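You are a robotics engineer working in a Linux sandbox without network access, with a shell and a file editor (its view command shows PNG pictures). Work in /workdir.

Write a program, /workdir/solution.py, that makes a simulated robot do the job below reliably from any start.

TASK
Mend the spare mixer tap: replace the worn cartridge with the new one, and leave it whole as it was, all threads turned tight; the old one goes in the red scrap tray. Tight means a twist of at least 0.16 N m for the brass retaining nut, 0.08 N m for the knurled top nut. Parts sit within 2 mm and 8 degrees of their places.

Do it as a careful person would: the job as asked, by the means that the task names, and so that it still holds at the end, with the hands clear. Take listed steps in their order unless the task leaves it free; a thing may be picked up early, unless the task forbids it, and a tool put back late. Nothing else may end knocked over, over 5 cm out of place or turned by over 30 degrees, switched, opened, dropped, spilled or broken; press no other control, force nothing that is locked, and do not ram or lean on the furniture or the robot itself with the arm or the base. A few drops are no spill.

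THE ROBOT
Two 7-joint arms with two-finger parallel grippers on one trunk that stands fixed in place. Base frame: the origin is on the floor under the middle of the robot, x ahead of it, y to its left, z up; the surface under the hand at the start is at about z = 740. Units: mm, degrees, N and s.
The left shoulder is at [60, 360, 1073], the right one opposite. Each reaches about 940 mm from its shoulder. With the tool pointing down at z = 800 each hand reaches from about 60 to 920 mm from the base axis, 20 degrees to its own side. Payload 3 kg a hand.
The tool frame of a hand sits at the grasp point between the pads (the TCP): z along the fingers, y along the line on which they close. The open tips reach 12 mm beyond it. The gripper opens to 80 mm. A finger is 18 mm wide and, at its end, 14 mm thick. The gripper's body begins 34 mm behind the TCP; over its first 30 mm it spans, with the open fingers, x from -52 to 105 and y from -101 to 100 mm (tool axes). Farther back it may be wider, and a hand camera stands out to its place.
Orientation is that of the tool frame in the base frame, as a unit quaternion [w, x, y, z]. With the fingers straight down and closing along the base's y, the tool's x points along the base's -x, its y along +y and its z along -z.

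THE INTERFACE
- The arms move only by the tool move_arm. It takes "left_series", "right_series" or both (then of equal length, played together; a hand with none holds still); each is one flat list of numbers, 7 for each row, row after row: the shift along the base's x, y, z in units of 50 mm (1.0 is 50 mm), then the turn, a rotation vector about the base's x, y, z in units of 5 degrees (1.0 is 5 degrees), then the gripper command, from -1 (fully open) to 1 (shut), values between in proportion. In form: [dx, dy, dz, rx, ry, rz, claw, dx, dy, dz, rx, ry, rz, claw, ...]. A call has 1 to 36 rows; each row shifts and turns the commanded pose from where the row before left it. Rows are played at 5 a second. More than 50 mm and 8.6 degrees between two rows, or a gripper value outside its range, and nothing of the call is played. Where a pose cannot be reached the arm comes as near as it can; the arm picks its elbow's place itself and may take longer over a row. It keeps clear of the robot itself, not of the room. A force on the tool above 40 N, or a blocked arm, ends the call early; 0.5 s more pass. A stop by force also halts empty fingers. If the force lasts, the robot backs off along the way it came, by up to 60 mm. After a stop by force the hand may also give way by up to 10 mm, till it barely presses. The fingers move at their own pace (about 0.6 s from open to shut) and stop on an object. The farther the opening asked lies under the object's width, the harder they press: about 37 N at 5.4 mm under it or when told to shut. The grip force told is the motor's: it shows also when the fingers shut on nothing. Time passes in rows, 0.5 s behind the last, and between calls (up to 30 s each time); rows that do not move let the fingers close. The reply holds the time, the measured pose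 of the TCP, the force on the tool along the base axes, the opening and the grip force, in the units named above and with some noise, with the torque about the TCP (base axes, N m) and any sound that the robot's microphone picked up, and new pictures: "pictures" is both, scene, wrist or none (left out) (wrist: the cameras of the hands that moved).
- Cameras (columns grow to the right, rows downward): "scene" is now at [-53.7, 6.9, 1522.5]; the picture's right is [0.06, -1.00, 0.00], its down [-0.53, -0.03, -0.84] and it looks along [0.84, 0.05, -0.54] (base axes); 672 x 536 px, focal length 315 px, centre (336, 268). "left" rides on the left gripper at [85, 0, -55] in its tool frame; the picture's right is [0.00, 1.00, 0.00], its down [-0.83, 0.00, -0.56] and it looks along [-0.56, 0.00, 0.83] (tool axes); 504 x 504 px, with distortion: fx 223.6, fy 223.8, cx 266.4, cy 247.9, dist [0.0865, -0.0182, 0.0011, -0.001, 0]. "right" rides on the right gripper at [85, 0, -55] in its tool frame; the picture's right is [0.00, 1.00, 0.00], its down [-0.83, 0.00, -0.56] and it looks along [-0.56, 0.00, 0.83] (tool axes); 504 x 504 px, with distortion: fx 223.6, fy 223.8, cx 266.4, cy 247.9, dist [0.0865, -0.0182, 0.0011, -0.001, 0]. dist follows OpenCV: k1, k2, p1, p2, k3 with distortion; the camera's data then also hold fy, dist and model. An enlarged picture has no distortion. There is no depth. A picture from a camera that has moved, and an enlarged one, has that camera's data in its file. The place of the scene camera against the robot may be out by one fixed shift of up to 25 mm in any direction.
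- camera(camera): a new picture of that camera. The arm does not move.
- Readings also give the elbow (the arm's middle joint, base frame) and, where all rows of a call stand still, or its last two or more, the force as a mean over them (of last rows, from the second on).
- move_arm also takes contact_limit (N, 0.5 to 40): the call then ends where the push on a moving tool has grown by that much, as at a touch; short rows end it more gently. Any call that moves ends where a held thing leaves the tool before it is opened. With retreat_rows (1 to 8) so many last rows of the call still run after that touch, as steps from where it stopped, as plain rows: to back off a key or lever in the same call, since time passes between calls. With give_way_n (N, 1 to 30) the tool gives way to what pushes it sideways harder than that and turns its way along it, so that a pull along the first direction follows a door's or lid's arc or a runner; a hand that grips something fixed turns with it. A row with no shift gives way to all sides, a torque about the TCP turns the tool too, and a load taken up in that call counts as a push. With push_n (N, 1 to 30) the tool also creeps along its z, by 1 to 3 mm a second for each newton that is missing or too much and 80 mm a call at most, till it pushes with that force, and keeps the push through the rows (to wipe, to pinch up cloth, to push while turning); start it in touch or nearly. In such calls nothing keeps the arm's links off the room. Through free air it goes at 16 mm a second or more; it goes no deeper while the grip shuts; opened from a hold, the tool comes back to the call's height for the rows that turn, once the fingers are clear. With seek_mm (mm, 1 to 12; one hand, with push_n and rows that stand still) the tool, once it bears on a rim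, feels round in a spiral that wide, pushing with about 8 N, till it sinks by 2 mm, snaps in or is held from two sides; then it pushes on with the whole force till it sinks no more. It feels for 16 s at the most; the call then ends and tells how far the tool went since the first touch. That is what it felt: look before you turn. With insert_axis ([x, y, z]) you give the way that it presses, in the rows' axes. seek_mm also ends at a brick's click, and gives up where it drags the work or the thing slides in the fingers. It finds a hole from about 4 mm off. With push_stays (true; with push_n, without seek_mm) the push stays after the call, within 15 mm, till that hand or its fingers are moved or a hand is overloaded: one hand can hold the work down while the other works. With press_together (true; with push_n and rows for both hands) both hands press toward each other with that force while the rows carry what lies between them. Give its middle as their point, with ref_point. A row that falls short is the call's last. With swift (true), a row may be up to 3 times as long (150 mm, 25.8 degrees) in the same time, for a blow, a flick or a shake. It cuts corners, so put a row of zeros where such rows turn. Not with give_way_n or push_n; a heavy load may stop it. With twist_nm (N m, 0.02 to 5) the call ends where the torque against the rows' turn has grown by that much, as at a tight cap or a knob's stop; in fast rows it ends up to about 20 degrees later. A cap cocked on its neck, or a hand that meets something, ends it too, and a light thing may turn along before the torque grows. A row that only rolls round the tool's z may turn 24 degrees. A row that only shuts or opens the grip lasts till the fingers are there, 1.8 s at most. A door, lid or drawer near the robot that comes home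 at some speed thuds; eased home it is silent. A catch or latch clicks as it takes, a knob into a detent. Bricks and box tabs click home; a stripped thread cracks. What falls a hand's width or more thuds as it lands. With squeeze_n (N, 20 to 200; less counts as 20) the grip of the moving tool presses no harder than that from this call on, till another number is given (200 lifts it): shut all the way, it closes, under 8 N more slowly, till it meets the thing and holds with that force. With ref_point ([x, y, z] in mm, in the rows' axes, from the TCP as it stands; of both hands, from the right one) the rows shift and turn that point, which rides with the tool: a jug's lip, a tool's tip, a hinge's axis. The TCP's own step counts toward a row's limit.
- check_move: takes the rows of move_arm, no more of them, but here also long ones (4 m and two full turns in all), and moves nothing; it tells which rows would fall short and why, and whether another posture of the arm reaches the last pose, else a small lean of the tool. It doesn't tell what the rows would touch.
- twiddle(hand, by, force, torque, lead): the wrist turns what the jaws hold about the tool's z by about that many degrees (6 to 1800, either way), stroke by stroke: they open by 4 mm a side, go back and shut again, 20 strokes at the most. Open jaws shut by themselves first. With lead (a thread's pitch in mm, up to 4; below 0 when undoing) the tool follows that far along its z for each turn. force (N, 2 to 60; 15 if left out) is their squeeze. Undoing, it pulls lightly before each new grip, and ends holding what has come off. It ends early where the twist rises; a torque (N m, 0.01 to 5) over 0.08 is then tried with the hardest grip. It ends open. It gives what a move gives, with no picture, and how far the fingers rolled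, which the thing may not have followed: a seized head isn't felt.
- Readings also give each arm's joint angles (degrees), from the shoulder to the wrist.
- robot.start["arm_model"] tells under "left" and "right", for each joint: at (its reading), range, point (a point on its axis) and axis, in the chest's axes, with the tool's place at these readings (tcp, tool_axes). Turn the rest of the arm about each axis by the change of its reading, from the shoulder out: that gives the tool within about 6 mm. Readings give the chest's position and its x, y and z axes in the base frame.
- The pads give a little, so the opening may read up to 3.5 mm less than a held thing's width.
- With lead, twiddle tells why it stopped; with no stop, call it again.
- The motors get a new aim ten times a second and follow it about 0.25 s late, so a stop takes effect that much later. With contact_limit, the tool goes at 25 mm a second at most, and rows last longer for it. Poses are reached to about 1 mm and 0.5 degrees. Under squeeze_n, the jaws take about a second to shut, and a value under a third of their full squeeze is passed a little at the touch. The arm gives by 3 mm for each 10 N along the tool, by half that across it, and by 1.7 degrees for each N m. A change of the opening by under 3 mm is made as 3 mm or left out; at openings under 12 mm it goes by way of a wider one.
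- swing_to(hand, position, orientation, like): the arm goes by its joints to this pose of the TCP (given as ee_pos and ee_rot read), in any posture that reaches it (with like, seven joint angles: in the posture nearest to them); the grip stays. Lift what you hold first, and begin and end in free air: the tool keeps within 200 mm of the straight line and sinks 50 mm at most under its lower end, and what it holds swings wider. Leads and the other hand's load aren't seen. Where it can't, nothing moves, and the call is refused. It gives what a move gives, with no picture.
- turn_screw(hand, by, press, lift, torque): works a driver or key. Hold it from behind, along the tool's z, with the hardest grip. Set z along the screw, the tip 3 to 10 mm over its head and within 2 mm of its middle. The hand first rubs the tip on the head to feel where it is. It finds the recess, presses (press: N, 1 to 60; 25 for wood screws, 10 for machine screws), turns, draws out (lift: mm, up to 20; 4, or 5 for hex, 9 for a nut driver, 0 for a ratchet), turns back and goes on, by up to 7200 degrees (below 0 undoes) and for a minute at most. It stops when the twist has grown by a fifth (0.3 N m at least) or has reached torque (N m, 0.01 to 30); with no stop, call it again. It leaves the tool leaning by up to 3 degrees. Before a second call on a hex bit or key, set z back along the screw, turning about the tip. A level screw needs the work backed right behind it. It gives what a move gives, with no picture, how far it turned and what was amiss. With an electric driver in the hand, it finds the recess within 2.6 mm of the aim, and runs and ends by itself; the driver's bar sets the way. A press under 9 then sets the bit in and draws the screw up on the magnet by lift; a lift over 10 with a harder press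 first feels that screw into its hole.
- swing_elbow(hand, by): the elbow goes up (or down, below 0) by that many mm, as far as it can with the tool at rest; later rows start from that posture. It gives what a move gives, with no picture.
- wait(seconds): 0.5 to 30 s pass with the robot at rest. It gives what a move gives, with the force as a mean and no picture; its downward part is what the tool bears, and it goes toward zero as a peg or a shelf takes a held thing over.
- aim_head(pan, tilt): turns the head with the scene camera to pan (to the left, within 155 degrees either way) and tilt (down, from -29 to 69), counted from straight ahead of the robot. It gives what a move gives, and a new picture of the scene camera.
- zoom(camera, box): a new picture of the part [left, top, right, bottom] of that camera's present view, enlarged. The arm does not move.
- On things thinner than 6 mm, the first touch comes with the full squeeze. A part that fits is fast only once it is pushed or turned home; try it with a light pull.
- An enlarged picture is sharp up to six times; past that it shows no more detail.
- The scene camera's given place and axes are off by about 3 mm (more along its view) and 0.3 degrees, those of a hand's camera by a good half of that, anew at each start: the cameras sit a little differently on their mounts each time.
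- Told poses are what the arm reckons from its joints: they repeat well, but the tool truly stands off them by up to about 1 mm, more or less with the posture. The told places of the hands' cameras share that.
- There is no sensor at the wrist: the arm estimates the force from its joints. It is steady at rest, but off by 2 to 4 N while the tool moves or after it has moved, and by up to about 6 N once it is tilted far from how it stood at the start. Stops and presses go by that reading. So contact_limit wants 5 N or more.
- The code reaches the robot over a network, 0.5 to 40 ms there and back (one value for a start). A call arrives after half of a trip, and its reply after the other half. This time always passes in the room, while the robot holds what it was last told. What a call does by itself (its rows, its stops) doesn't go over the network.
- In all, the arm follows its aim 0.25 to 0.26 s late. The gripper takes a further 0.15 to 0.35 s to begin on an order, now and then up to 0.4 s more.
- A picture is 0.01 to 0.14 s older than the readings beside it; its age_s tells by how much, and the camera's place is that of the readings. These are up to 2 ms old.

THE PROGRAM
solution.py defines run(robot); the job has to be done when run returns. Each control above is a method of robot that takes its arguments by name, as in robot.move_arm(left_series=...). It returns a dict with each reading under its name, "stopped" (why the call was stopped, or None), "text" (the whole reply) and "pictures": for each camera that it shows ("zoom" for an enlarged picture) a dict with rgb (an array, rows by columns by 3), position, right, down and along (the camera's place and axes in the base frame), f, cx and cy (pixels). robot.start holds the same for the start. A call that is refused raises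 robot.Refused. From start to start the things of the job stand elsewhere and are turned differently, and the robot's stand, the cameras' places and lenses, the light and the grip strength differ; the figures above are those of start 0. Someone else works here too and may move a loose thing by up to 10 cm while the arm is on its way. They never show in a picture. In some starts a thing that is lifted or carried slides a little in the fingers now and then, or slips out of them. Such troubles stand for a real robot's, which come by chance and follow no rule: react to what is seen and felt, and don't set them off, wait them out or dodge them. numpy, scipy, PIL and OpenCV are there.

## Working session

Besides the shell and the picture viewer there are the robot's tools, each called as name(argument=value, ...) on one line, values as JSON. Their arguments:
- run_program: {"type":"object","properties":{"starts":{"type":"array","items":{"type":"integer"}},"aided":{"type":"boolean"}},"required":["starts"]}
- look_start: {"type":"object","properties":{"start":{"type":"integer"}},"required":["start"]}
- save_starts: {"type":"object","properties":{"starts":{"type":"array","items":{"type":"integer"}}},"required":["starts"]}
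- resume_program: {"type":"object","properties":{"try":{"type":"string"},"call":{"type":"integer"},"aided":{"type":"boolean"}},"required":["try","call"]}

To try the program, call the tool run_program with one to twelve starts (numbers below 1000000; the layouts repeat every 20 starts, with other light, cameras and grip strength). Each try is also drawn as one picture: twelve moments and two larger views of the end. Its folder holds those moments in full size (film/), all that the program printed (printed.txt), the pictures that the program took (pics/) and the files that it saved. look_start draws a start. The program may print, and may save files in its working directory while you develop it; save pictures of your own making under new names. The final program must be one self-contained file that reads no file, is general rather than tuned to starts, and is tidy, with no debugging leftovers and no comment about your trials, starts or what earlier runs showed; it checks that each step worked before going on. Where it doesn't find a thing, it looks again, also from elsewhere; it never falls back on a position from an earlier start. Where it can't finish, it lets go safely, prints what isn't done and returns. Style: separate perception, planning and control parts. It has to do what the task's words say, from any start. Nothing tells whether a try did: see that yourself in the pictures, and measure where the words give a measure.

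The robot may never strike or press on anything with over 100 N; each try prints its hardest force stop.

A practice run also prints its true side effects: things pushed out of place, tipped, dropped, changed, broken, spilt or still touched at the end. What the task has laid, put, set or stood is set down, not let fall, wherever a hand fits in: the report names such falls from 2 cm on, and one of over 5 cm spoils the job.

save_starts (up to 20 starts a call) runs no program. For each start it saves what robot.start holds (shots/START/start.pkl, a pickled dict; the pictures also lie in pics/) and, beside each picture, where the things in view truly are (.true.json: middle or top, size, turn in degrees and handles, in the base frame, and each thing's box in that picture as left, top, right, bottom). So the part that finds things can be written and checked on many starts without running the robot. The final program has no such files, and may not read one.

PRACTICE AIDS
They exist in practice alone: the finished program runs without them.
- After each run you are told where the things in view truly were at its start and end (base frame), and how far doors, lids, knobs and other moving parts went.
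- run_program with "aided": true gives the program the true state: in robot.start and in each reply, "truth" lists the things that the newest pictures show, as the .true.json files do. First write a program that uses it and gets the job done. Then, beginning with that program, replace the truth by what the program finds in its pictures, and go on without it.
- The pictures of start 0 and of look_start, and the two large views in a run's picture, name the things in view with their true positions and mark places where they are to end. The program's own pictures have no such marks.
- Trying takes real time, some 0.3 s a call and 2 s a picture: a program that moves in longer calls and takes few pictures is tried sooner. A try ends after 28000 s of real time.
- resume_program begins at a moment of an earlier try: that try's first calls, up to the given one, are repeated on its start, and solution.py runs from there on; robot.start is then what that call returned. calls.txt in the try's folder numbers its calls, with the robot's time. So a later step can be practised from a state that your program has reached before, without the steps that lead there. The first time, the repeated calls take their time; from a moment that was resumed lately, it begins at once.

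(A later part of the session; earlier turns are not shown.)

run_program(starts=[336,337,338,339,340,341,342,343,344,345,346,347], aided=false)

```text
start 336: the simulator could not run this start; take another

start 337: the program ran to its end; ended at 573 s after 348 calls; force stops 0; side effects: none; picture: runs/068_start337/film.png
truly, at the start (base frame, mm): spare mixer tap middle [672.0, 114.0, 811.0], turned -87.0 degrees; new cartridge middle [664.0, 396.0, 793.0], turned -86.0 degrees; tap lever middle [651.0, 113.0, 904.0], turned -87.0 degrees; dome cover middle [684.0, 114.0, 884.0], turned -87.0 degrees; knurled top nut middle [684.0, 114.0, 915.0], turned -87.0 degrees; red scrap tray top [682.0, -201.0, 751.0], turned -83.0 degrees; scrap tray middle [682.0, -201.0, 760.0], turned -83.0 degrees; spares tray middle [664.0, 396.0, 756.0], turned -86.0 degrees
truly, at the end (base frame, mm): spare mixer tap middle [672.0, 114.0, 811.0], turned -88.0 degrees; new cartridge middle [683.0, 114.0, 874.0], turned -84.0 degrees; tap lever middle [651.0, 112.0, 905.0], turned -86.0 degrees; dome cover middle [683.0, 114.0, 884.0], turned -86.0 degrees; knurled top nut middle [683.0, 114.0, 915.0], turned -78.0 degrees; worn cartridge middle [653.0, -166.0, 792.0], turned -87.0 degrees; red scrap tray top [682.0, -201.0, 751.0], turned -83.0 degrees; spares tray middle [664.0, 396.0, 756.0], turned -86.0 degrees
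The tap is mended, and the worn cartridge is in the scrap tray.

start 338: the program ran to its end; ended at 582 s after 350 calls; force stops 1, the hardest at 40 N; side effects: none; picture: runs/068_start338/film.png
truly, at the start (base frame, mm): spare mixer tap middle [750.0, 169.0, 799.0], turned -91.0 degrees; new cartridge middle [773.0, 438.0, 781.0], turned -93.0 degrees; tap lever middle [729.0, 169.0, 892.0], turned -91.0 degrees; dome cover middle [762.0, 169.0, 872.0], turned -91.0 degrees; knurled top nut middle [762.0, 169.0, 902.0], turned -91.0 degrees; red scrap tray top [775.0, -125.0, 739.0], turned -93.0 degrees; scrap tray middle [775.0, -125.0, 747.0], turned -93.0 degrees
truly, at the end (base frame, mm): spare mixer tap middle [750.0, 169.0, 799.0], turned -91.0 degrees; new cartridge middle [761.0, 169.0, 862.0], turned -94.0 degrees; tap lever middle [729.0, 171.0, 892.0], turned -95.0 degrees; dome cover middle [761.0, 169.0, 872.0], turned -91.0 degrees; knurled top nut middle [761.0, 169.0, 902.0], turned -85.0 degrees; worn cartridge middle [754.0, -86.0, 779.0], turned -91.0 degrees; red scrap tray top [775.0, -125.0, 739.0], turned -93.0 degrees
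The tap is mended, and the worn cartridge is in the scrap tray.

start 339: the program ran to its end; ended at 590 s after 348 calls; force stops 0; side effects: none; picture: runs/068_start339/film.png
truly, at the start (base frame, mm): spare mixer tap middle [742.0, 155.0, 807.0], turned -83.0 degrees; new cartridge middle [715.0, 406.0, 789.0], turned -82.0 degrees; tap lever middle [721.0, 152.0, 900.0], turned -83.0 degrees; dome cover middle [753.0, 156.0, 880.0], turned -83.0 degrees; knurled top nut middle [753.0, 156.0, 911.0], turned -83.0 degrees; red scrap tray top [784.0, -147.0, 747.0], turned -86.0 degrees; scrap tray middle [784.0, -147.0, 756.0], turned -86.0 degrees
truly, at the end (base frame, mm): spare mixer tap middle [742.0, 155.0, 807.0], turned -85.0 degrees; new cartridge middle [753.0, 156.0, 870.0], turned -82.0 degrees; tap lever middle [721.0, 152.0, 900.0], turned -84.0 degrees; dome cover middle [753.0, 156.0, 880.0], turned -86.0 degrees; knurled top nut middle [753.0, 156.0, 911.0], turned -78.0 degrees; worn cartridge middle [776.0, -123.0, 788.0], turned -124.0 degrees; red scrap tray top [784.0, -147.0, 747.0], turned -86.0 degrees
The tap is mended, and the worn cartridge is in the scrap tray.

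start 340: the simulator could not run this start; take another

start 341: the simulator could not run this start; take another

start 342: the simulator could not run this start; take another

start 343: the simulator could not run this start; take another

start 344: the simulator could not run this start; take another

start 345: the simulator could not run this start; take another

start 346: the program ran to its end; ended at 596 s after 348 calls; force stops 0; side effects: none; picture: runs/068_start346/film.png
truly, at the start (base frame, mm): spare mixer tap middle [741.0, 75.0, 811.0], turned -90.0 degrees; new cartridge middle [754.0, 346.0, 793.0], turned -84.0 degrees; tap lever middle [720.0, 75.0, 904.0], turned -90.0 degrees; dome cover middle [753.0, 75.0, 884.0], turned -90.0 degrees; knurled top nut middle [753.0, 75.0, 914.0], turned -90.0 degrees; red scrap tray top [778.0, -212.0, 751.0], turned -95.0 degrees; spares tray middle [754.0, 346.0, 756.0], turned -84.0 degrees
truly, at the end (base frame, mm): spare mixer tap middle [742.0, 75.0, 811.0], turned -90.0 degrees; new cartridge middle [753.0, 75.0, 874.0], turned -87.0 degrees; tap lever middle [720.0, 74.0, 904.0], turned -89.0 degrees; dome cover middle [753.0, 75.0, 884.0], turned -81.0 degrees; knurled top nut middle [753.0, 75.0, 914.0], turned -85.0 degrees; worn cartridge middle [777.0, -192.0, 791.0], turned -129.0 degrees; red scrap tray top [778.0, -212.0, 751.0], turned -95.0 degrees
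The tap is mended, and the worn cartridge is in the scrap tray.

start 347: the program ran to its end; ended at 588 s after 349 calls; force stops 0; side effects: none; picture: runs/068_start347/film.png
truly, at the start (base frame, mm): spare mixer tap middle [673.0, 99.0, 795.0], turned -91.0 degrees; new cartridge middle [692.0, 387.0, 777.0], turned -87.0 degrees; tap lever middle [652.0, 100.0, 888.0], turned -91.0 degrees; dome cover middle [684.0, 99.0, 868.0], turned -91.0 degrees; knurled top nut middle [684.0, 99.0, 899.0], turned -91.0 degrees; red scrap tray top [699.0, -193.0, 735.0], turned -95.0 degrees; scrap tray middle [699.0, -193.0, 744.0], turned -95.0 degrees; spares tray middle [692.0, 387.0, 740.0], turned -87.0 degrees
truly, at the end (base frame, mm): spare mixer tap middle [673.0, 100.0, 795.0], turned -92.0 degrees; new cartridge middle [684.0, 99.0, 858.0], turned -89.0 degrees; tap lever middle [652.0, 100.0, 888.0], turned -91.0 degrees; dome cover middle [684.0, 100.0, 868.0], turned -92.0 degrees; knurled top nut middle [684.0, 100.0, 899.0], turned -91.0 degrees; worn cartridge middle [674.0, -152.0, 776.0], turned -91.0 degrees; red scrap tray top [699.0, -193.0, 735.0], turned -95.0 degrees; spares tray middle [692.0, 387.0, 740.0], turned -87.0 degrees
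The tap is mended, and the worn cartridge is in the scrap tray.
```

```bash
cd /workdir; df -h . /tmp | cat; du -sh runs; ls -d runs/068_*; for r in 336 340 345; do ls runs/068_start$r 2>&1 | head -5; done; grep -B10 -A14 'passed its limit' runs/068_start338/log.txt | grep -v ' wait ' | sed -E "s/[{}']//g; s/ +/ /g" | cut -c1-200; grep '= seat\|= put\|= held' runs/068_start338/log.txt | tail -16 | cut -c1-130
```

```text
Filesystem      Size  Used Avail Use% Mounted on
/dev/vda        252G   12G   70G  15% /
/dev/vda        252G   12G   70G  15% /
10G	runs
runs/068_start336
runs/068_start337
runs/068_start338
runs/068_start339
runs/068_start340
runs/068_start341
runs/068_start342
runs/068_start343
runs/068_start344
runs/068_start345
runs/068_start346
runs/068_start347
log.txt
o003_001.jpg
o005_003.jpg
o008_002.jpg
o010_004.jpg
log.txt
o003_001.jpg
o005_003.jpg
o008_002.jpg
o010_004.jpg
log.txt
o003_001.jpg
o005_003.jpg
o008_002.jpg
o010_004.jpg
 176 move l n1 contact_limit: 20 t 298.3 [760.5 168.7 891.9] yaw -1.7 tilt 0.8 q7 8.8 F [0.8, 0.6, 22.9] Tz -0.01 w 24.8 g 35.2 
 177 move l n1 contact_limit: 20 t 299.0 [760.5 168.8 889. ] yaw -1.7 tilt 0.8 q7 8.8 F [0.5, 0.3, 22.8] Tz 0.04 w 24.9 g 35.0 
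 178 move l n1 contact_limit: 20 t 299.7 [760.6 168.9 886.4] yaw -1.7 tilt 0.8 q7 8.7 F [0.8, 1.0, 22.4] Tz 0.04 w 24.8 g 34.9 
 179 move l n1 contact_limit: 20 t 300.4 [760.5 168.7 884.1] yaw -1.7 tilt 0.8 q7 8.7 F [0.8, 0.5, 21.4] Tz 0.0 w 24.9 g 35.3 
 180 move l n1 contact_limit: 20 t 301.1 [760.5 168.7 881.3] yaw -1.7 tilt 0.8 q7 8.7 F [1.1, 0.8, 21.2] Tz 0.01 w 24.9 g 34.9 
 181 move l n1 contact_limit: 20 t 301.8 [760.4 168.6 879.2] yaw -1.7 tilt 0.8 q7 8.7 F [1.4, -0.3, 21.3] Tz 0.05 w 24.9 g 35.1 
 182 move l n1 contact_limit: 20 t 302.5 [760.5 168.7 877.3] yaw -1.7 tilt 0.8 q7 8.7 F [1.3, 0.1, 23.0] Tz 0.03 w 24.9 g 34.9 
 183 move l n1 contact_limit: 20 t 303.2 [760.9 168.8 876.2] yaw -1.7 tilt 0.9 q7 8.7 F [0.7, 0.6, 24.5] Tz 0.03 w 24.9 g 34.7 
 184 move l n1 contact_limit: 20 t 303.9 [760.9 168.8 876.1] yaw -1.7 tilt 1.0 q7 8.7 F [2.3, -0.6, 27.1] Tz 0.05 w 24.9 g 34.8 
 185 move l n1 contact_limit: 20 t 304.6 [760.9 168.8 876.1] yaw -1.7 tilt 1.0 q7 8.7 F [1.3, -0.4, 28.8] Tz 0.07 w 24.9 g 34.7 
 186 move l n30 contact_limit: 20 t 308.4 [760.4 168.5 875.2] yaw 0.2 tilt 0.5 q7 10.6 F [-0.3, -0.2, 2.4] Tz 0.19 w 24.6 g 34.9 [stopped in row 17 (left hand): the force on the tool passed its limit 
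 187 move l n1 contact_limit: 20 t 309.1 [760.6 168.4 875.2] yaw -0.9 tilt 0.1 q7 9.6 F [-6.2, 0.7, 9.0] Tz 0.43 w 24.7 g 35.2 
 188 move l n1 contact_limit: 20 t 309.8 [760.7 168.4 875.2] yaw -1.0 tilt 0.0 q7 9.5 F [-7.2, -0.4, 11.8] Tz 0.41 w 24.6 g 35.1 
 189 move l n2 contact_limit: 40 t 310.7 [760.7 168.5 875.2] yaw -1.0 tilt 0.1 q7 9.5 F [-4.4, 0.9, 3.6] Tz 0.33 w 24.6 g 35.2 
 = put [-0.88 -0.24 -1.53]
 190 move l n6 t 312.4 [762.2 168.9 875.4] yaw -1.5 tilt 0.1 q7 9.0 F [-0.9, 0.4, 1.9] Tz 0.07 w 27.6 g 0.0 
 191 move l n5 t 314.4 [761.8 169.5 938.2] yaw -1.5 tilt 0.1 q7 9.5 F [-1.0, -0.6, 0.3] Tz -0.12 w 43.6 g 0.1 
 192 move l n2 t 315.5 [761.9 169.4 938.2] yaw -1.0 tilt 0.1 q7 10.0 F [-1.4, -0.4, 0.3] Tz -0.13 w 65.6 g 0.0 
 #194 measure_stand<find_tap score 0.74 [761.17 168.69 734.69] yaw -1.3 tilt 0.0 (1 guesses 0.1s)
 #195 measure_neck<inspect score 0.68 [761.47 168.61 734.68] yaw -1.1 tilt 0.0 (1 guesses 0.1s)
 #195 fit_part<<genexpr> score 0.82 [760.45 168.59 821.39] yaw -4.0 tilt 0.0 (1 guesses 0.1s)
 = seat new cartridge [-1.16 -0.21 86.94] yaw -2.9 tilt 0.0 tap [761.61 168.78 734.45] yaw -1.1 tilt 0.0
> install brass nut
> pick_up brass nut 
   = held new cartridge [-0.14 -0.05 55.86] [-0.12  0.03  0.52]
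   = put [-0.88 -0.24 -1.53]
   = seat new cartridge [-1.16 -0.21 86.94] yaw -2.9 tilt 0.0 tap [761.61 168.78 734.45] yaw -1.1 tilt 0.0
   = held brass nut [ 0.4   0.05 19.46] [ 0.11  0.39 -0.06]
   = put [ 0.14 -0.1   4.49]
   = seat brass nut [ -0.09  -0.01 122.93] yaw -1.6 tilt 0.0 tap [761.62 168.91 734.43] yaw -1.2 tilt 0.0
   = held dome cover [-0.14  0.06 13.16] [-0.23 -0.52  0.15]
   = put [ 0.89 -0.12 -0.44]
   = seat dome cover [  0.4   -0.03 127.75] yaw 0.1 tilt 0.0 tap [761.66 168.99 734.22] yaw -1.2 tilt 0.0
   = held lever [ 0.53  0.01 13.38] [-0.08  0.33 -0.75]
   = put [ 0.06 -0.51  0.12]
   = seat lever [  0.23  -0.39 148.42] yaw -1.6 tilt 5.0 tap [761.53 168.95 733.73] yaw -1.1 tilt 0.0
   = held top nut [-0.96  0.1  15.86] [ 0.23 -0.39 -0.06]
   = put [0.07 0.12 2.75]
   = seat top nut [  0.15  -0.15 161.37] yaw -0.1 tilt 0.0 tap [761.5  168.88 733.92] yaw -1.1 tilt 0.0
   = seat lever [ -0.35  -0.46 147.29] yaw -4.3 tilt 1.2 tap [761.45 168.88 733.96] yaw -1.1 tilt 0.0
```

```bash
cd /workdir && for r in 336 340 341 342 343 344 345; do echo "== $r $(stat -c %y runs/068_start$r/log.txt | cut -c12-19) $(ls runs/068_start$r | grep -v '^o[0-9]' | tr '\n' ' ')"; tail -2 runs/068_start$r/log.txt | cut -c1-170; done; for r in 337 338 339 346 347; do echo "$r $(stat -c %y runs/068_start$r/log.txt | cut -c12-19)"; done; free -g
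```

```text
== 336 21:58:02 log.txt pics printed.txt solution.py tape.pkl 
> stand_clear 
  369 move l n10  t 618.0 [ 421.5  419.6 1089.4] yaw -0.1 tilt 0.1 q7 -4.1 F [0.8, -1.9, -1.2] Tz -0.05 w 66.2 g 0.0 
== 340 21:58:01 log.txt pics printed.txt solution.py 
  370 move l n14 {'squeeze_n': 200} t 606.1 [825.1 118.4 924.4] yaw 26.8 tilt 0.2 q7 43.1 F [4.4, -1.8, -0.9] Tz 0.1 w 22.0 g 31.1 
  371 move l n7 {'twist_nm': 0.5} t 608.2 [823.7 117.2 924.1] yaw -133.7 tilt 0.1 q7 -112.6 F [-1.6, -3.9, 1.4] Tz -0.04 w 22.0 g 30.9 
== 341 21:58:42 log.txt pics printed.txt solution.py 
    #92 attempt<fit_stray score 0.28 [619.4  801.79 726.5 ] yaw -65.8 tilt 73.9 (8736 guesses 227.6s)
   = examined [619.59 825.83 746.28] 0.0 [640.26 832.65 727.66] yaw 6.2 tilt 7.0 7
== 342 21:58:02 log.txt pics printed.txt solution.py 
  372 move l n14 {'squeeze_n': 200} t 587.0 [810.8 134.4 913.6] yaw 27.8 tilt 0.2 q7 42.9 F [-1.4, -2.6, 0.3] Tz -0.05 w 22.1 g 42.8 
  373 move l n11 {'twist_nm': 0.5} t 589.8 [810.2 134.7 913.7] yaw 147.7 tilt 0.0 q7 -185.7 F [-4.5, -0.5, 0.6] Tz -0.09 w 22.1 g 43.0 
== 343 21:58:05 log.txt pics printed.txt solution.py 
  374 move l n11 {'twist_nm': 0.5} t 597.0 [745.9 190.1 921.4] yaw 152.1 tilt 0.2 q7 -179.7 F [-3.2, 0.0, 0.8] Tz -0.05 w 22.5 g 37.1 
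  375 move l n14 {'squeeze_n': 200} t 601.6 [745.8 190.2 921.2] yaw 32.3 tilt 0.2 q7 43.6 F [-0.4, 0.1, 1.2] Tz -0.06 w 22.2 g 37.1 
== 344 21:57:54 log.txt pics printed.txt solution.py 
  338 twid l n0 {'hand': 'left', 'by': 400, 'torque': 0.12, 'lead': 0.8} t 574.4 [823.  119.5 910.5] yaw -115.7 tilt 0.1 q7 -94.9 F [1.9, -1.5, -0.6] Tz -0.01 w 35.6 g 0.
  339 move l n9 {'squeeze_n': 200} t 577.5 [822.9 119.7 911.6] yaw 4.5 tilt 0.3 q7 21.3 F [-0.5, 2.7, -0.4] Tz -0.04 w 22.0 g 41.5 
== 345 21:58:04 log.txt pics printed.txt solution.py 
  357 twid l n0 {'hand': 'left', 'by': 400, 'torque': 0.12, 'lead': 0.8} t 603.4 [816.2 114.6 917.8] yaw -6.4 tilt 0.1 q7 11.4 F [1.7, -0.9, 1.8] Tz 0.03 w 35.2 g 0.0 ['f
  358 move l n8 {'squeeze_n': 200} t 606.3 [815.  115.2 916.9] yaw 89.2 tilt 0.2 q7 103.3 F [-0.6, 1.0, -1.6] Tz -0.01 w 22.4 g 43.7 
337 21:57:16
338 21:57:43
339 21:57:08
346 21:57:40
347 21:57:24
               total        used        free      shared  buff/cache   available
Mem:               3           0           2           0           0           3
Swap:              0           0           0
```

```bash
cd /workdir && dmesg 2>&1 | grep -i 'oom\|killed' | tail -5; for r in 336 340 341 342 343 344 345; do echo "== $r"; cat runs/068_start$r/printed.txt | cut -c1-200; grep '^! ' runs/068_start$r/log.txt | cut -c1-150; done; grep -v '^  [0-9]' runs/068_start341/log.txt | tail -24 | cut -c1-170; grep -B3 '^! ' runs/068_start341/log.txt | cut -c1-250
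```

```text
== 336
Setback: the left arm was stopped in row 10 (left hand): the held thing left the tool; the commanded pose is now the measured one
The tap is mended, and the worn cartridge is in the scrap tray.
! take_off brass nut the left arm was stopped in row 10 (left hand): the held thing left the tool; the commanded pose is now the measured one
== 340
Setback: the brass nut slipped out of the fingers
! pick_up brass nut  the brass nut slipped out of the fingers
== 341
Setback: the lever slipped out of the fingers
! set_down left  the lever slipped out of the fingers
== 342
Setback: the new cartridge is not home
! install new cartridge the new cartridge is not home
== 343
Setback: the brass nut is not where it was
! measure left brass nut  the brass nut is not where it was
== 344
== 345
> remove lever
> take_off lever
    #58 measure_stand<find_tap score 0.68 [732.88 178.18 730.61] yaw 6.7 tilt 0.0 (1 guesses 0.2s)
    #59 measure_neck<inspect score 0.63 [733.2  178.16 731.83] yaw 6.7 tilt 0.0 (1 guesses 0.1s)
    #59 fit_part<<genexpr> score 0.60 [733.17 178.22 879.28] yaw 6.8 tilt 0.0 (1 guesses 0.1s)
    #59 fit_part<<genexpr> score 0.58 [733.04 178.19 879.24] yaw 6.8 tilt 0.0 (21 guesses 0.2s)
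    #59 turned_to_handle<fit_part score 0.88 [733.77 178.25 878.7 ] yaw 7.2 tilt 4.1 (1 guesses 0.1s)
    #59 fit_part<<genexpr> score 0.71 [733.14 178.2  879.09] yaw 6.3 tilt 2.0 (1 guesses 0.1s)
    #59 turned_to_handle<fit_part score 0.87 [733.74 178.24 878.73] yaw 6.3 tilt 4.0 (1 guesses 0.1s)
    #59 fit_part<<genexpr> score 0.88 [734.19 178.31 878.39] yaw 6.7 tilt 5.0 (1 guesses 0.1s)
    #59 turned_to_handle<fit_part score 0.87 [733.76 178.25 878.71] yaw 7.2 tilt 4.1 (1 guesses 0.1s)
   = seat lever [  1.14  -0.27 147.11] yaw 0.0 tilt 5.0 tap [733.02 178.45 731.28] yaw 6.7 tilt 0.0
> set_down left 
! set_down left  the lever slipped out of the fingers
> free_hands 
> hunt lever
    #86 attempt<<genexpr> score 0.34 [582.37  87.06 733.54] yaw -156.2 tilt 3.2 (60 guesses 2.3s)
    #86 attempt<<genexpr> score 0.49 [581.96  87.79 750.52] yaw 23.9 tilt 8.7 (60 guesses 1.9s)
    #86 attempt<fit_stray score 0.39 [581.87  90.69 741.46] yaw -153.1 tilt 27.5 (8736 guesses 252.2s)
   = examined [588.16  97.19 746.28] 0.53 [581.33  87.54 751.17] yaw 23.2 tilt 15.0 165
    #92 attempt<<genexpr> score 0.22 [640.13 832.59 727.63] yaw 6.2 tilt 7.0 (60 guesses 2.0s)
    #92 attempt<<genexpr> score 0.17 [639.14 834.55 756.35] yaw -174.4 tilt 2.9 (60 guesses 1.7s)
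    #92 attempt<fit_stray score 0.28 [619.4  801.79 726.5 ] yaw -65.8 tilt 73.9 (8736 guesses 227.6s)
   = examined [619.59 825.83 746.28] 0.0 [640.26 832.65 727.66] yaw 6.2 tilt 7.0 7
> set_down left 
  66 move l n14  t 126.0 [549.   35.3 891.6] yaw 6.4 tilt 0.3 q7 42.4 F [0.5, -1.1, -0.2] Tz 0.06 w 8.8 g 0.0 ['heard: thud', 'stopped in row 10 (left hand): the held thing left the tool; the commanded pose is now the measured one']
  67 move l n1  t 126.7 [549.1  35.2 891.7] yaw 6.4 tilt 0.3 q7 42.4 F [0.7, -1.0, -0.8] Tz 0.14 w 0.0 g 25.2 
! set_down left  the lever slipped out of the fingers
```

```bash
cd /workdir && ls && wc -l src/*.py && cat src/55_eye.py
```

```text
__pycache__
build.sh
dev
last.sh
lg.sh
mont.py
pics
runs
shots
solution.py
src
start0
tmp
  114 src/10_head.py
  135 src/20_shape.py
  142 src/30_parts.py
   98 src/40_view.py
   88 src/50_fit.py
  274 src/55_eye.py
  392 src/60_plan.py
  292 src/70_arm.py
  383 src/80_job.py
 1918 total


# ======================================================================== perception: recognition

class Eye:
    """A hand camera. It sits a little off its told place, which the finger pads reveal."""

    def __init__(self, robot, arm):
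        self.robot, self.arm, self.lens = robot, arm, robot.start["pictures"][arm.side]
        told = Pose(self.lens["position"], np.array([self.lens[axis] for axis in ("right", "down", "along")]).T)
        self.mount = arm.pose.inverse() @ told

    def calibrate(self):
        self.arm.settle()
        tool, opening = self.arm.pose, self.arm.width
        views = [self.look(tool(side * (opening / 2 + 4) * Y), 22, Shape()) for side in (1, -1)]
        fit = search(views, pads_shape(opening), [tool], [7 * X, 7 * Y, 7 * Z], SHIFTS, step=0.8)
        if fit.score > 0.6:
            self.mount = fit.pose.inverse() @ views[0].camera
        return fit.score > 0.6

    def pixel(self, point):
        x, y, depth = (self.arm.pose @ self.mount).inverse()(point)
        ray = np.array([x, y]) / max(depth, 20.0)
        square, (k1, k2) = min(ray @ ray, 2.0), self.lens.get("dist", (0, 0))[:2]
        return self.lens["f"] * ray * (1 + k1 * square + k2 * square ** 2) + (self.lens["cx"], self.lens["cy"]), depth

    def look(self, point, radius, blocker=None):
        """A picture of what lies within `radius` of a point, taken with the arm at rest."""
        self.arm.settle()
        size = np.array(self.lens["rgb"].shape[1::-1])
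        centre, depth = self.pixel(point)
        half = int(np.clip(radius * self.lens["f"] / max(depth, 20.0), size.min() / 12, size.min() / 2 - 8))
        centre = np.clip(np.round(centre), half, size - half)
        box = [int(edge) for edge in (*(centre - half), *(centre + half))]
        picture = self.robot.zoom(camera=self.arm.side, box=box)["pictures"]["zoom"]
        return View(picture, self.arm.pose @ self.mount, blocker or self.hand_shape(self.arm.load))

    def hand_shape(self, load=None):
        shape = Shape().join(gripper_shape(self.arm.width), self.arm.pose)
        return shape.join(load.shape, self.arm.pose @ self.arm.load_pose) if load else shape

    def finger_corners(self):
        return [self.arm.pose(list(itertools.product(*box))) for box in finger_boxes(self.arm.width)]

    def held_pose(self):
        """The pose of the held part in the tool's frame, or None if the picture does not show it."""
        self.arm.settle()
        part, tool = self.arm.load, self.arm.pose
        expected, (across, closing, along) = tool @ self.arm.load_pose, tool.R.T
        view = self.look(expected(part.middle), part.radius + 12, self.hand_shape())
        freedoms = SHIFTS + [np.r_[0, 0, 0, axis] for axis in (closing, expected.R[:, 2])[:2 if part.period else 1]]
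        fit = turned_to_handle(view, part, search([view], part.shape, [expected], [2 * across, 2 * along], freedoms, step=1.0))
        if fit.score < CLEAR:
            view, pivot, slide = self.look(tool(10 * Z), 0.6 * part.length + 15, self.hand_shape()), tool(6 * Z), part.height / 8
            guesses = [Pose(pivot + slide * along, turn(closing, swing)) @ expected.shifted(-pivot) @ upright(0 * Z, spin)
                       for swing in range(-180, 180, 6) for spin in steps(40 * (part is LEVER), 8)]
            found = search([view], part.shape, guesses, [10 * across, (9 + slide) * along], ANYHOW, keep=8)
            fit = found if found.score > fit.score + 0.08 else fit
        return tool.inverse() @ fit.pose if fit.score > LIKELY else None


def sweep(view, shape, poses, radius, step, freedoms=(SHIFT_X, SHIFT_Y, TURN_Z), keep=5):
    """The best fit within `radius` of any of the poses on their level; the area is searched in tiles."""
    tile = radius / np.ceil(radius / (25 * step))
    places = np.arange(tile - radius, radius, 2 * tile)
    guesses = [pose.shifted([x, y, 0]) for pose in poses for x in places for y in places]
    return search([view], shape, guesses, [tile * X, tile * Y], freedoms, step, keep)


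def spun(pose, span, step):
    return [Pose(pose.p, turn(Z, a) @ pose.R) for a in steps(span, step)]


def is_red(r, g, b):
    return ((r + 8) * (b + 8) > 1.6 * (g + 8) ** 2) & (r > 1.4 * b + 5)


def is_blue(r, g, b):
    return (b > 1.8 * r + 5) & (b > 1.45 * g + 5)


def patches(view, colour, z, smallest, largest):
    """The middles of the coloured patches whose area in square mm would be in range on the level z."""
    mask = colour(*cv2.blur(view.rgb, (3, 3)).astype(float).transpose(2, 0, 1)).astype(np.uint8)
    _, _, stats, centres = cv2.connectedComponentsWithStats(cv2.morphologyEx(mask, cv2.MORPH_CLOSE, np.ones((5, 5))))
    places = [(view.on_level(centre, z), area) for centre, area in zip(centres[1:], stats[1:, cv2.CC_STAT_AREA])]
    return [p for p, area in places if smallest < area / view.pixels_per_mm(p) ** 2 < largest]


def clutter(view, spot, reference):
    """Zero where the picture shows a disc of bare table like that at `reference`, up to 1 elsewhere."""
    disc = np.array([(x, y, 0) for x in steps(48, 2) for y in steps(48, 2) if np.hypot(x, y) <= 48])
    image = np.log(cv2.blur(view.rgb, (5, 5)).astype(np.float32) + 20)
    change = sample(image, view.project(spot + disc)) - np.median(sample(image, view.project(reference + disc)), 0)
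    odd = (np.ptp(change, axis=1) > 0.22) | (np.abs(change.mean(1)) > 0.7)
    return float(np.where(view.shows(spot + disc), odd, 0.3).mean())


def turned_to_marks(view, pose):
    """A cartridge's pose, spun so that its two dark marks lie where the picture shows them."""
    mark = np.array([(0, 17.5, z) for z in range(14, 36)] + [(0, r, 36) for r in np.linspace(13.7, 16.8, 8)])
    points = np.array([mark @ turn(Z, a).T for a in range(360)]).reshape(-1, 3)
    hidden = NEW.shape.hides(points, pose.inverse()(view.camera.p)) | view.blocker.hides(pose(points), view.camera.p)
    light = np.log(sample(view.rgb, view.project(pose(points))).sum(1) + 30.0)
    light = np.where(hidden, np.nan, light).reshape(360, -1)
    darkness = np.nansum(np.clip(np.minimum(np.roll(light, 5, 0), np.roll(light, -5, 0)) - light - 0.1, 0, 1), axis=1)
    darkness = sum(np.roll(darkness, shift) for shift in (-1, 0, 1, 179, 180, 181))
    return pose @ upright(0 * Z, wrap(darkness.argmax(), 180))


def turned_to_handle(view, part, fit):
    """A fit of the lever, spun round its hub to where the picture shows the handle."""
    def support(pose):
        outline = view.outline(part.shape, pose)
        return (edge_offsets(view, pose, outline, 3)[1] - 0.5).sum() if len(outline[0]) else 0

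    if part is not LEVER:
        return fit
    fit = best(fit, search([view], part.shape, [fit.pose], [2 * X, 2 * Y, 2 * Z], ANYHOW, step=0.7))
    spins = sorted((fit.pose @ upright(0 * Z, spin) for spin in np.arange(0, 360, 1.5)), key=support)
    fits = [fit, *(refine([view], part.shape, pose, ANYHOW, slack=0.5) for pose in spins[-4:])]
    return max(fits, key=lambda found: support(found.pose))


def fit_part(view, part, guess, span=2.5, rise=0.0):
    """A part that stands about as guessed, though it may be turned, lean a little, or sit up to `rise` higher."""
    spans, freedoms = [span * X, span * Y, span / 2 * Z], SHIFTS + [TURN_Z]
    fit = search([view], part.shape, [guess], spans, freedoms)
    if fit.score < SURE:
        guesses = spun(guess.shifted(rise / 2 * Z), 30 if part.period or guess.tilt > 20 else 0, 3)
        fit = best(fit, search([view], part.shape, guesses, spans[:2] + [(span + rise) / 2 * Z], freedoms))
    if part is NEW:
        fit = refine([view], part.shape, turned_to_marks(view, fit.pose), freedoms)
    leaning = refine([view], part.shape, fit.pose, ANYHOW, slack=2.5)
    return turned_to_handle(view, part, leaning if leaning.score > fit.score + 0.03 else fit)


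def spot_tap(views, fitted, table):
    shape = tap_shape(fitted, True)
    fit = best(*(sweep(view, shape, spun(Pose(view.on_level(view.middle, table)), 30, 6), 350, 7, SHIFTS + [TURN_Z])
                 for view in views))
    return fit.pose if fit.score > FAINT else None


def spot_tray(eye, overview, table):
    for place in patches(overview, is_red, table + TRAY_RIM / 2, 7000, 40000):
        fit = sweep(eye.look(place, 150), TRAY_SHAPE, spun(Pose(place).at_height(table), 90, 4), 60, 4)
        if fit.score > LIKELY:
            return fit.pose
    return None


def spot_spare(eye, overview, table):
    for place in patches(overview, is_blue, table + 30, 90, 3500):
        view = eye.look(place, 90)
        fit = sweep(view, NEW.shape, spun(Pose(place).at_height(table + HOLDER_FLOOR), 45, 15), 30, 2)
        if fit.score > LIKELY:
            return turned_to_marks(view, fit.pose)
    return None


def measure_stand(eye, fitted, guess):
    """The pose of the whole tap, which may have been pushed aside; None if it is not seen."""
    view, shape = eye.look(guess(50 * Z), 115), tap_shape(fitted, True)
    fit = search([view], shape, [guess], [4 * X, 4 * Y, 4 * Z], SHIFTS + [TURN_Z], step=2)
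    if fit.score < SURE:
        fit = best(fit, search([view], shape, spun(guess, 4, 2), [15 * X, 15 * Y, 15 * Z], SHIFTS + [TURN_Z], step=3))
    if fit.score < LIKELY:
        fit = best(fit, sweep(eye.look(guess.p, 300), shape, spun(guess, 40, 4), 130, 5))
    return fit.pose if fit.score > FAINT else None


def measure_neck(view, fitted, tap):
    """The tap's pose, refined by a close picture of its top if that is clear."""
    fit = search([view], tap_shape(fitted, False), [tap], [X, Y, Z], SHIFTS, step=1)
    return moved(tap, twist_between(tap, fit.pose) / 2) if fit.score > CLEAR and norm(fit.pose.p - tap.p) < 1.5 else tap


def measure_fitted(view, part, fitted, tap):
    """The pose of a part at the top of the tap, home or not; None if it is not there."""
    view.blocker.join(tap_shape({other: pose for other, pose in fitted.items() if other is not part}, False), tap)
    guess = tap @ fitted.get(part, Pose(part.seat * Z))
    sagging = [Pose(guess.p, tap.R @ turn(Y, -sag)) for sag in (2, 5)] if part is LEVER else []
    fit = best(*(fit_part(view, part, pose, rise=part.stroke + 8) for pose in (guess, *sagging)))
    return fit.pose if fit.score > (LIKELY if part in fitted else SURE) else None


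def measure_loose(view, part, known):
    """A part on the table, measured anew. A cartridge may have tipped off its pins onto its edge,
    and the flat parts look much the same upside down, so that is tried too."""
    fit = fit_part(view, part, known, span=9)
    tipped = [Pose(R=turn(Y, lean)) for lean in (ON_EDGE, -ON_EDGE)]
    for change in tipped if part in CARTRIDGES else [Pose(part.height * Z, turn(X, 180))]:
        if fit.score < CLEAR:
            other = fit_part(view, part, known @ change, span=9)
            fit = other if other.score > fit.score + 0.08 else fit
    return squared(part, fit.pose) if fit.score > LIKELY else None


def squared(part, pose):
    """The pose made level, where the part stands nearly flat on its foot or its head."""
    axis = pose.R[:, 2] * np.sign(pose.R[2, 2])
    if angle_between(axis, Z) > 6 or (part is LEVER and pose.tilt > 3):
        return pose
    R = turn(unit(np.cross(axis, Z)), angle_between(axis, Z)) @ pose.R
    return Pose(pose(part.middle) - R @ part.middle, R)


def is_new_cartridge(views, pose):
    """The two cartridges differ only in that the new one has a blue body."""
    points = pose(Shape(4.0).rings(*[(17.5, z) for z in range(8, 34, 4)]).points)
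    return np.mean([is_blue(*sample(view.rgb, view.project(points)).astype(float).T) for view in views]) > 0.15


def attitudes(part, tilts, step):
    """Orientations at these tilts, about `step` degrees apart, without those that look alike."""
    for tilt in tilts:
        headings = np.linspace(0, 360, max(1, round(360 * np.sin(np.radians(tilt)) / step)), endpoint=False)
        spins = np.arange(0, part.period or 1, 60 if part.period == 180 else step)
        yield from (turn(Z, heading) @ turn(Y, tilt) @ turn(Z, spin) for heading in headings for spin in spins)


def fit_stray(views, part, place, levels):
    """A part that lies anyhow near a place: flat on one of the levels, or else leaning on something."""
    def centred(R):
        return Pose(place - R @ part.centroid, R)

    def resting(R, level):
        return centred(R).at_height(level - (part.shape.points @ R[2]).min())

    def attempt(guesses, depth, step):
        fit = search(views, part.shape, guesses, [30 * X, 30 * Y, depth * Z], ANYHOW, step, keep=6)
        spins = np.arange(0, 180, 15) if part.period == 180 else [0]
        fit = best(*(refine(views, part.shape, fit.pose @ upright(0 * Z, spin), ANYHOW, 2.5) for spin in spins))
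        return fit if fit.pose(part.shape.points)[:, 2].min() > min(levels) - 7 else Fit(fit.pose, 0.0)

    long = part.length > 60
    fit = best(*(attempt([resting(R, level) for R in attitudes(part, [tilt], 6 if long else 12) for level in levels], 2, 2)
                 for tilt in (0, 90, 180) if (part, tilt) != (LEVER, 90)))
    if fit.score < SURE:
        leans = list(attitudes(part, range(15, 180, 15), 15))
        leaning = attempt([centred(R).shifted(z * Z) for R in leans for z in (-18, 18)], 16, 4)
        fit = best(fit, Fit(leaning.pose, 0.9 * leaning.score, leaning.count))
    if part in CARTRIDGES and is_new_cartridge(views, fit.pose) != (part is NEW):
        return Fit(fit.pose, 0.0)
    whole = sum(len(part.shape.seen_from(fit.pose.inverse()(view.camera.p))[0]) for view in views)
    return Fit(squared(part, fit.pose), fit.score * min(1.0, fit.count / (0.6 * whole)), fit.count)


def changes(before, now, tap, known):
    """Places on the table, each with its weight, at which a picture differs from an earlier one from the same pose.
    What lies within the outline of one of the known sets of points is left out."""
    def place_of(uv):
        high = now.on_level(uv, table + PLATE_TOP + 20)
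        return high if (np.abs(tap.inverse()(high)[:2]) < PLATE).all() else now.on_level(uv, table + 15)

    table = tap.p[2]
    corners = np.float32(now.middle * [(0.5, 0.5), (1.5, 0.5), (1.5, 1.5), (0.5, 1.5)])
    warp = cv2.getPerspectiveTransform(np.float32([before.project(now.on_level(uv, table)) for uv in corners]), corners)
    old = cv2.warpPerspective(before.rgb, warp, now.rgb.shape[1::-1], borderMode=cv2.BORDER_REPLICATE)
    old, new = (cv2.GaussianBlur(np.log(rgb + np.float32(25)), (0, 0), 0.8) for rgb in (old, now.rgb))
    new -= cv2.medianBlur(np.clip(128.5 + 128 * (new - old), 0, 255).astype(np.uint8), 61) / np.float32(128) - 1
    near = np.ones((3, 3))
    change = np.clip(np.maximum(new - cv2.dilate(old, near), cv2.erode(old, near) - new).max(2) / 0.12 - 1, 0, 1)
    change = cv2.morphologyEx(change, cv2.MORPH_OPEN, near)
    for points in known:
        outline = cv2.convexHull(np.clip(now.project(points), -1e4, 1e4).astype(np.int32))
        cv2.polylines(cv2.fillConvexPoly(change, outline, 0), [outline], True, 0, 11)
    scale = now.pixels_per_mm(now.on_level(now.middle, table))
    density = cv2.GaussianBlur(change, (0, 0), 18 * scale)
    peaks = np.argwhere((density > 0.02) & (density == cv2.dilate(density, np.ones((round(50 * scale),) * 2))))
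    places = [(density[row, column], place_of((column, row))) for row, column in peaks]
    return [(weight, place) for weight, place in places if not now.blocker.hides(place[None], now.camera.p)[0]]
```

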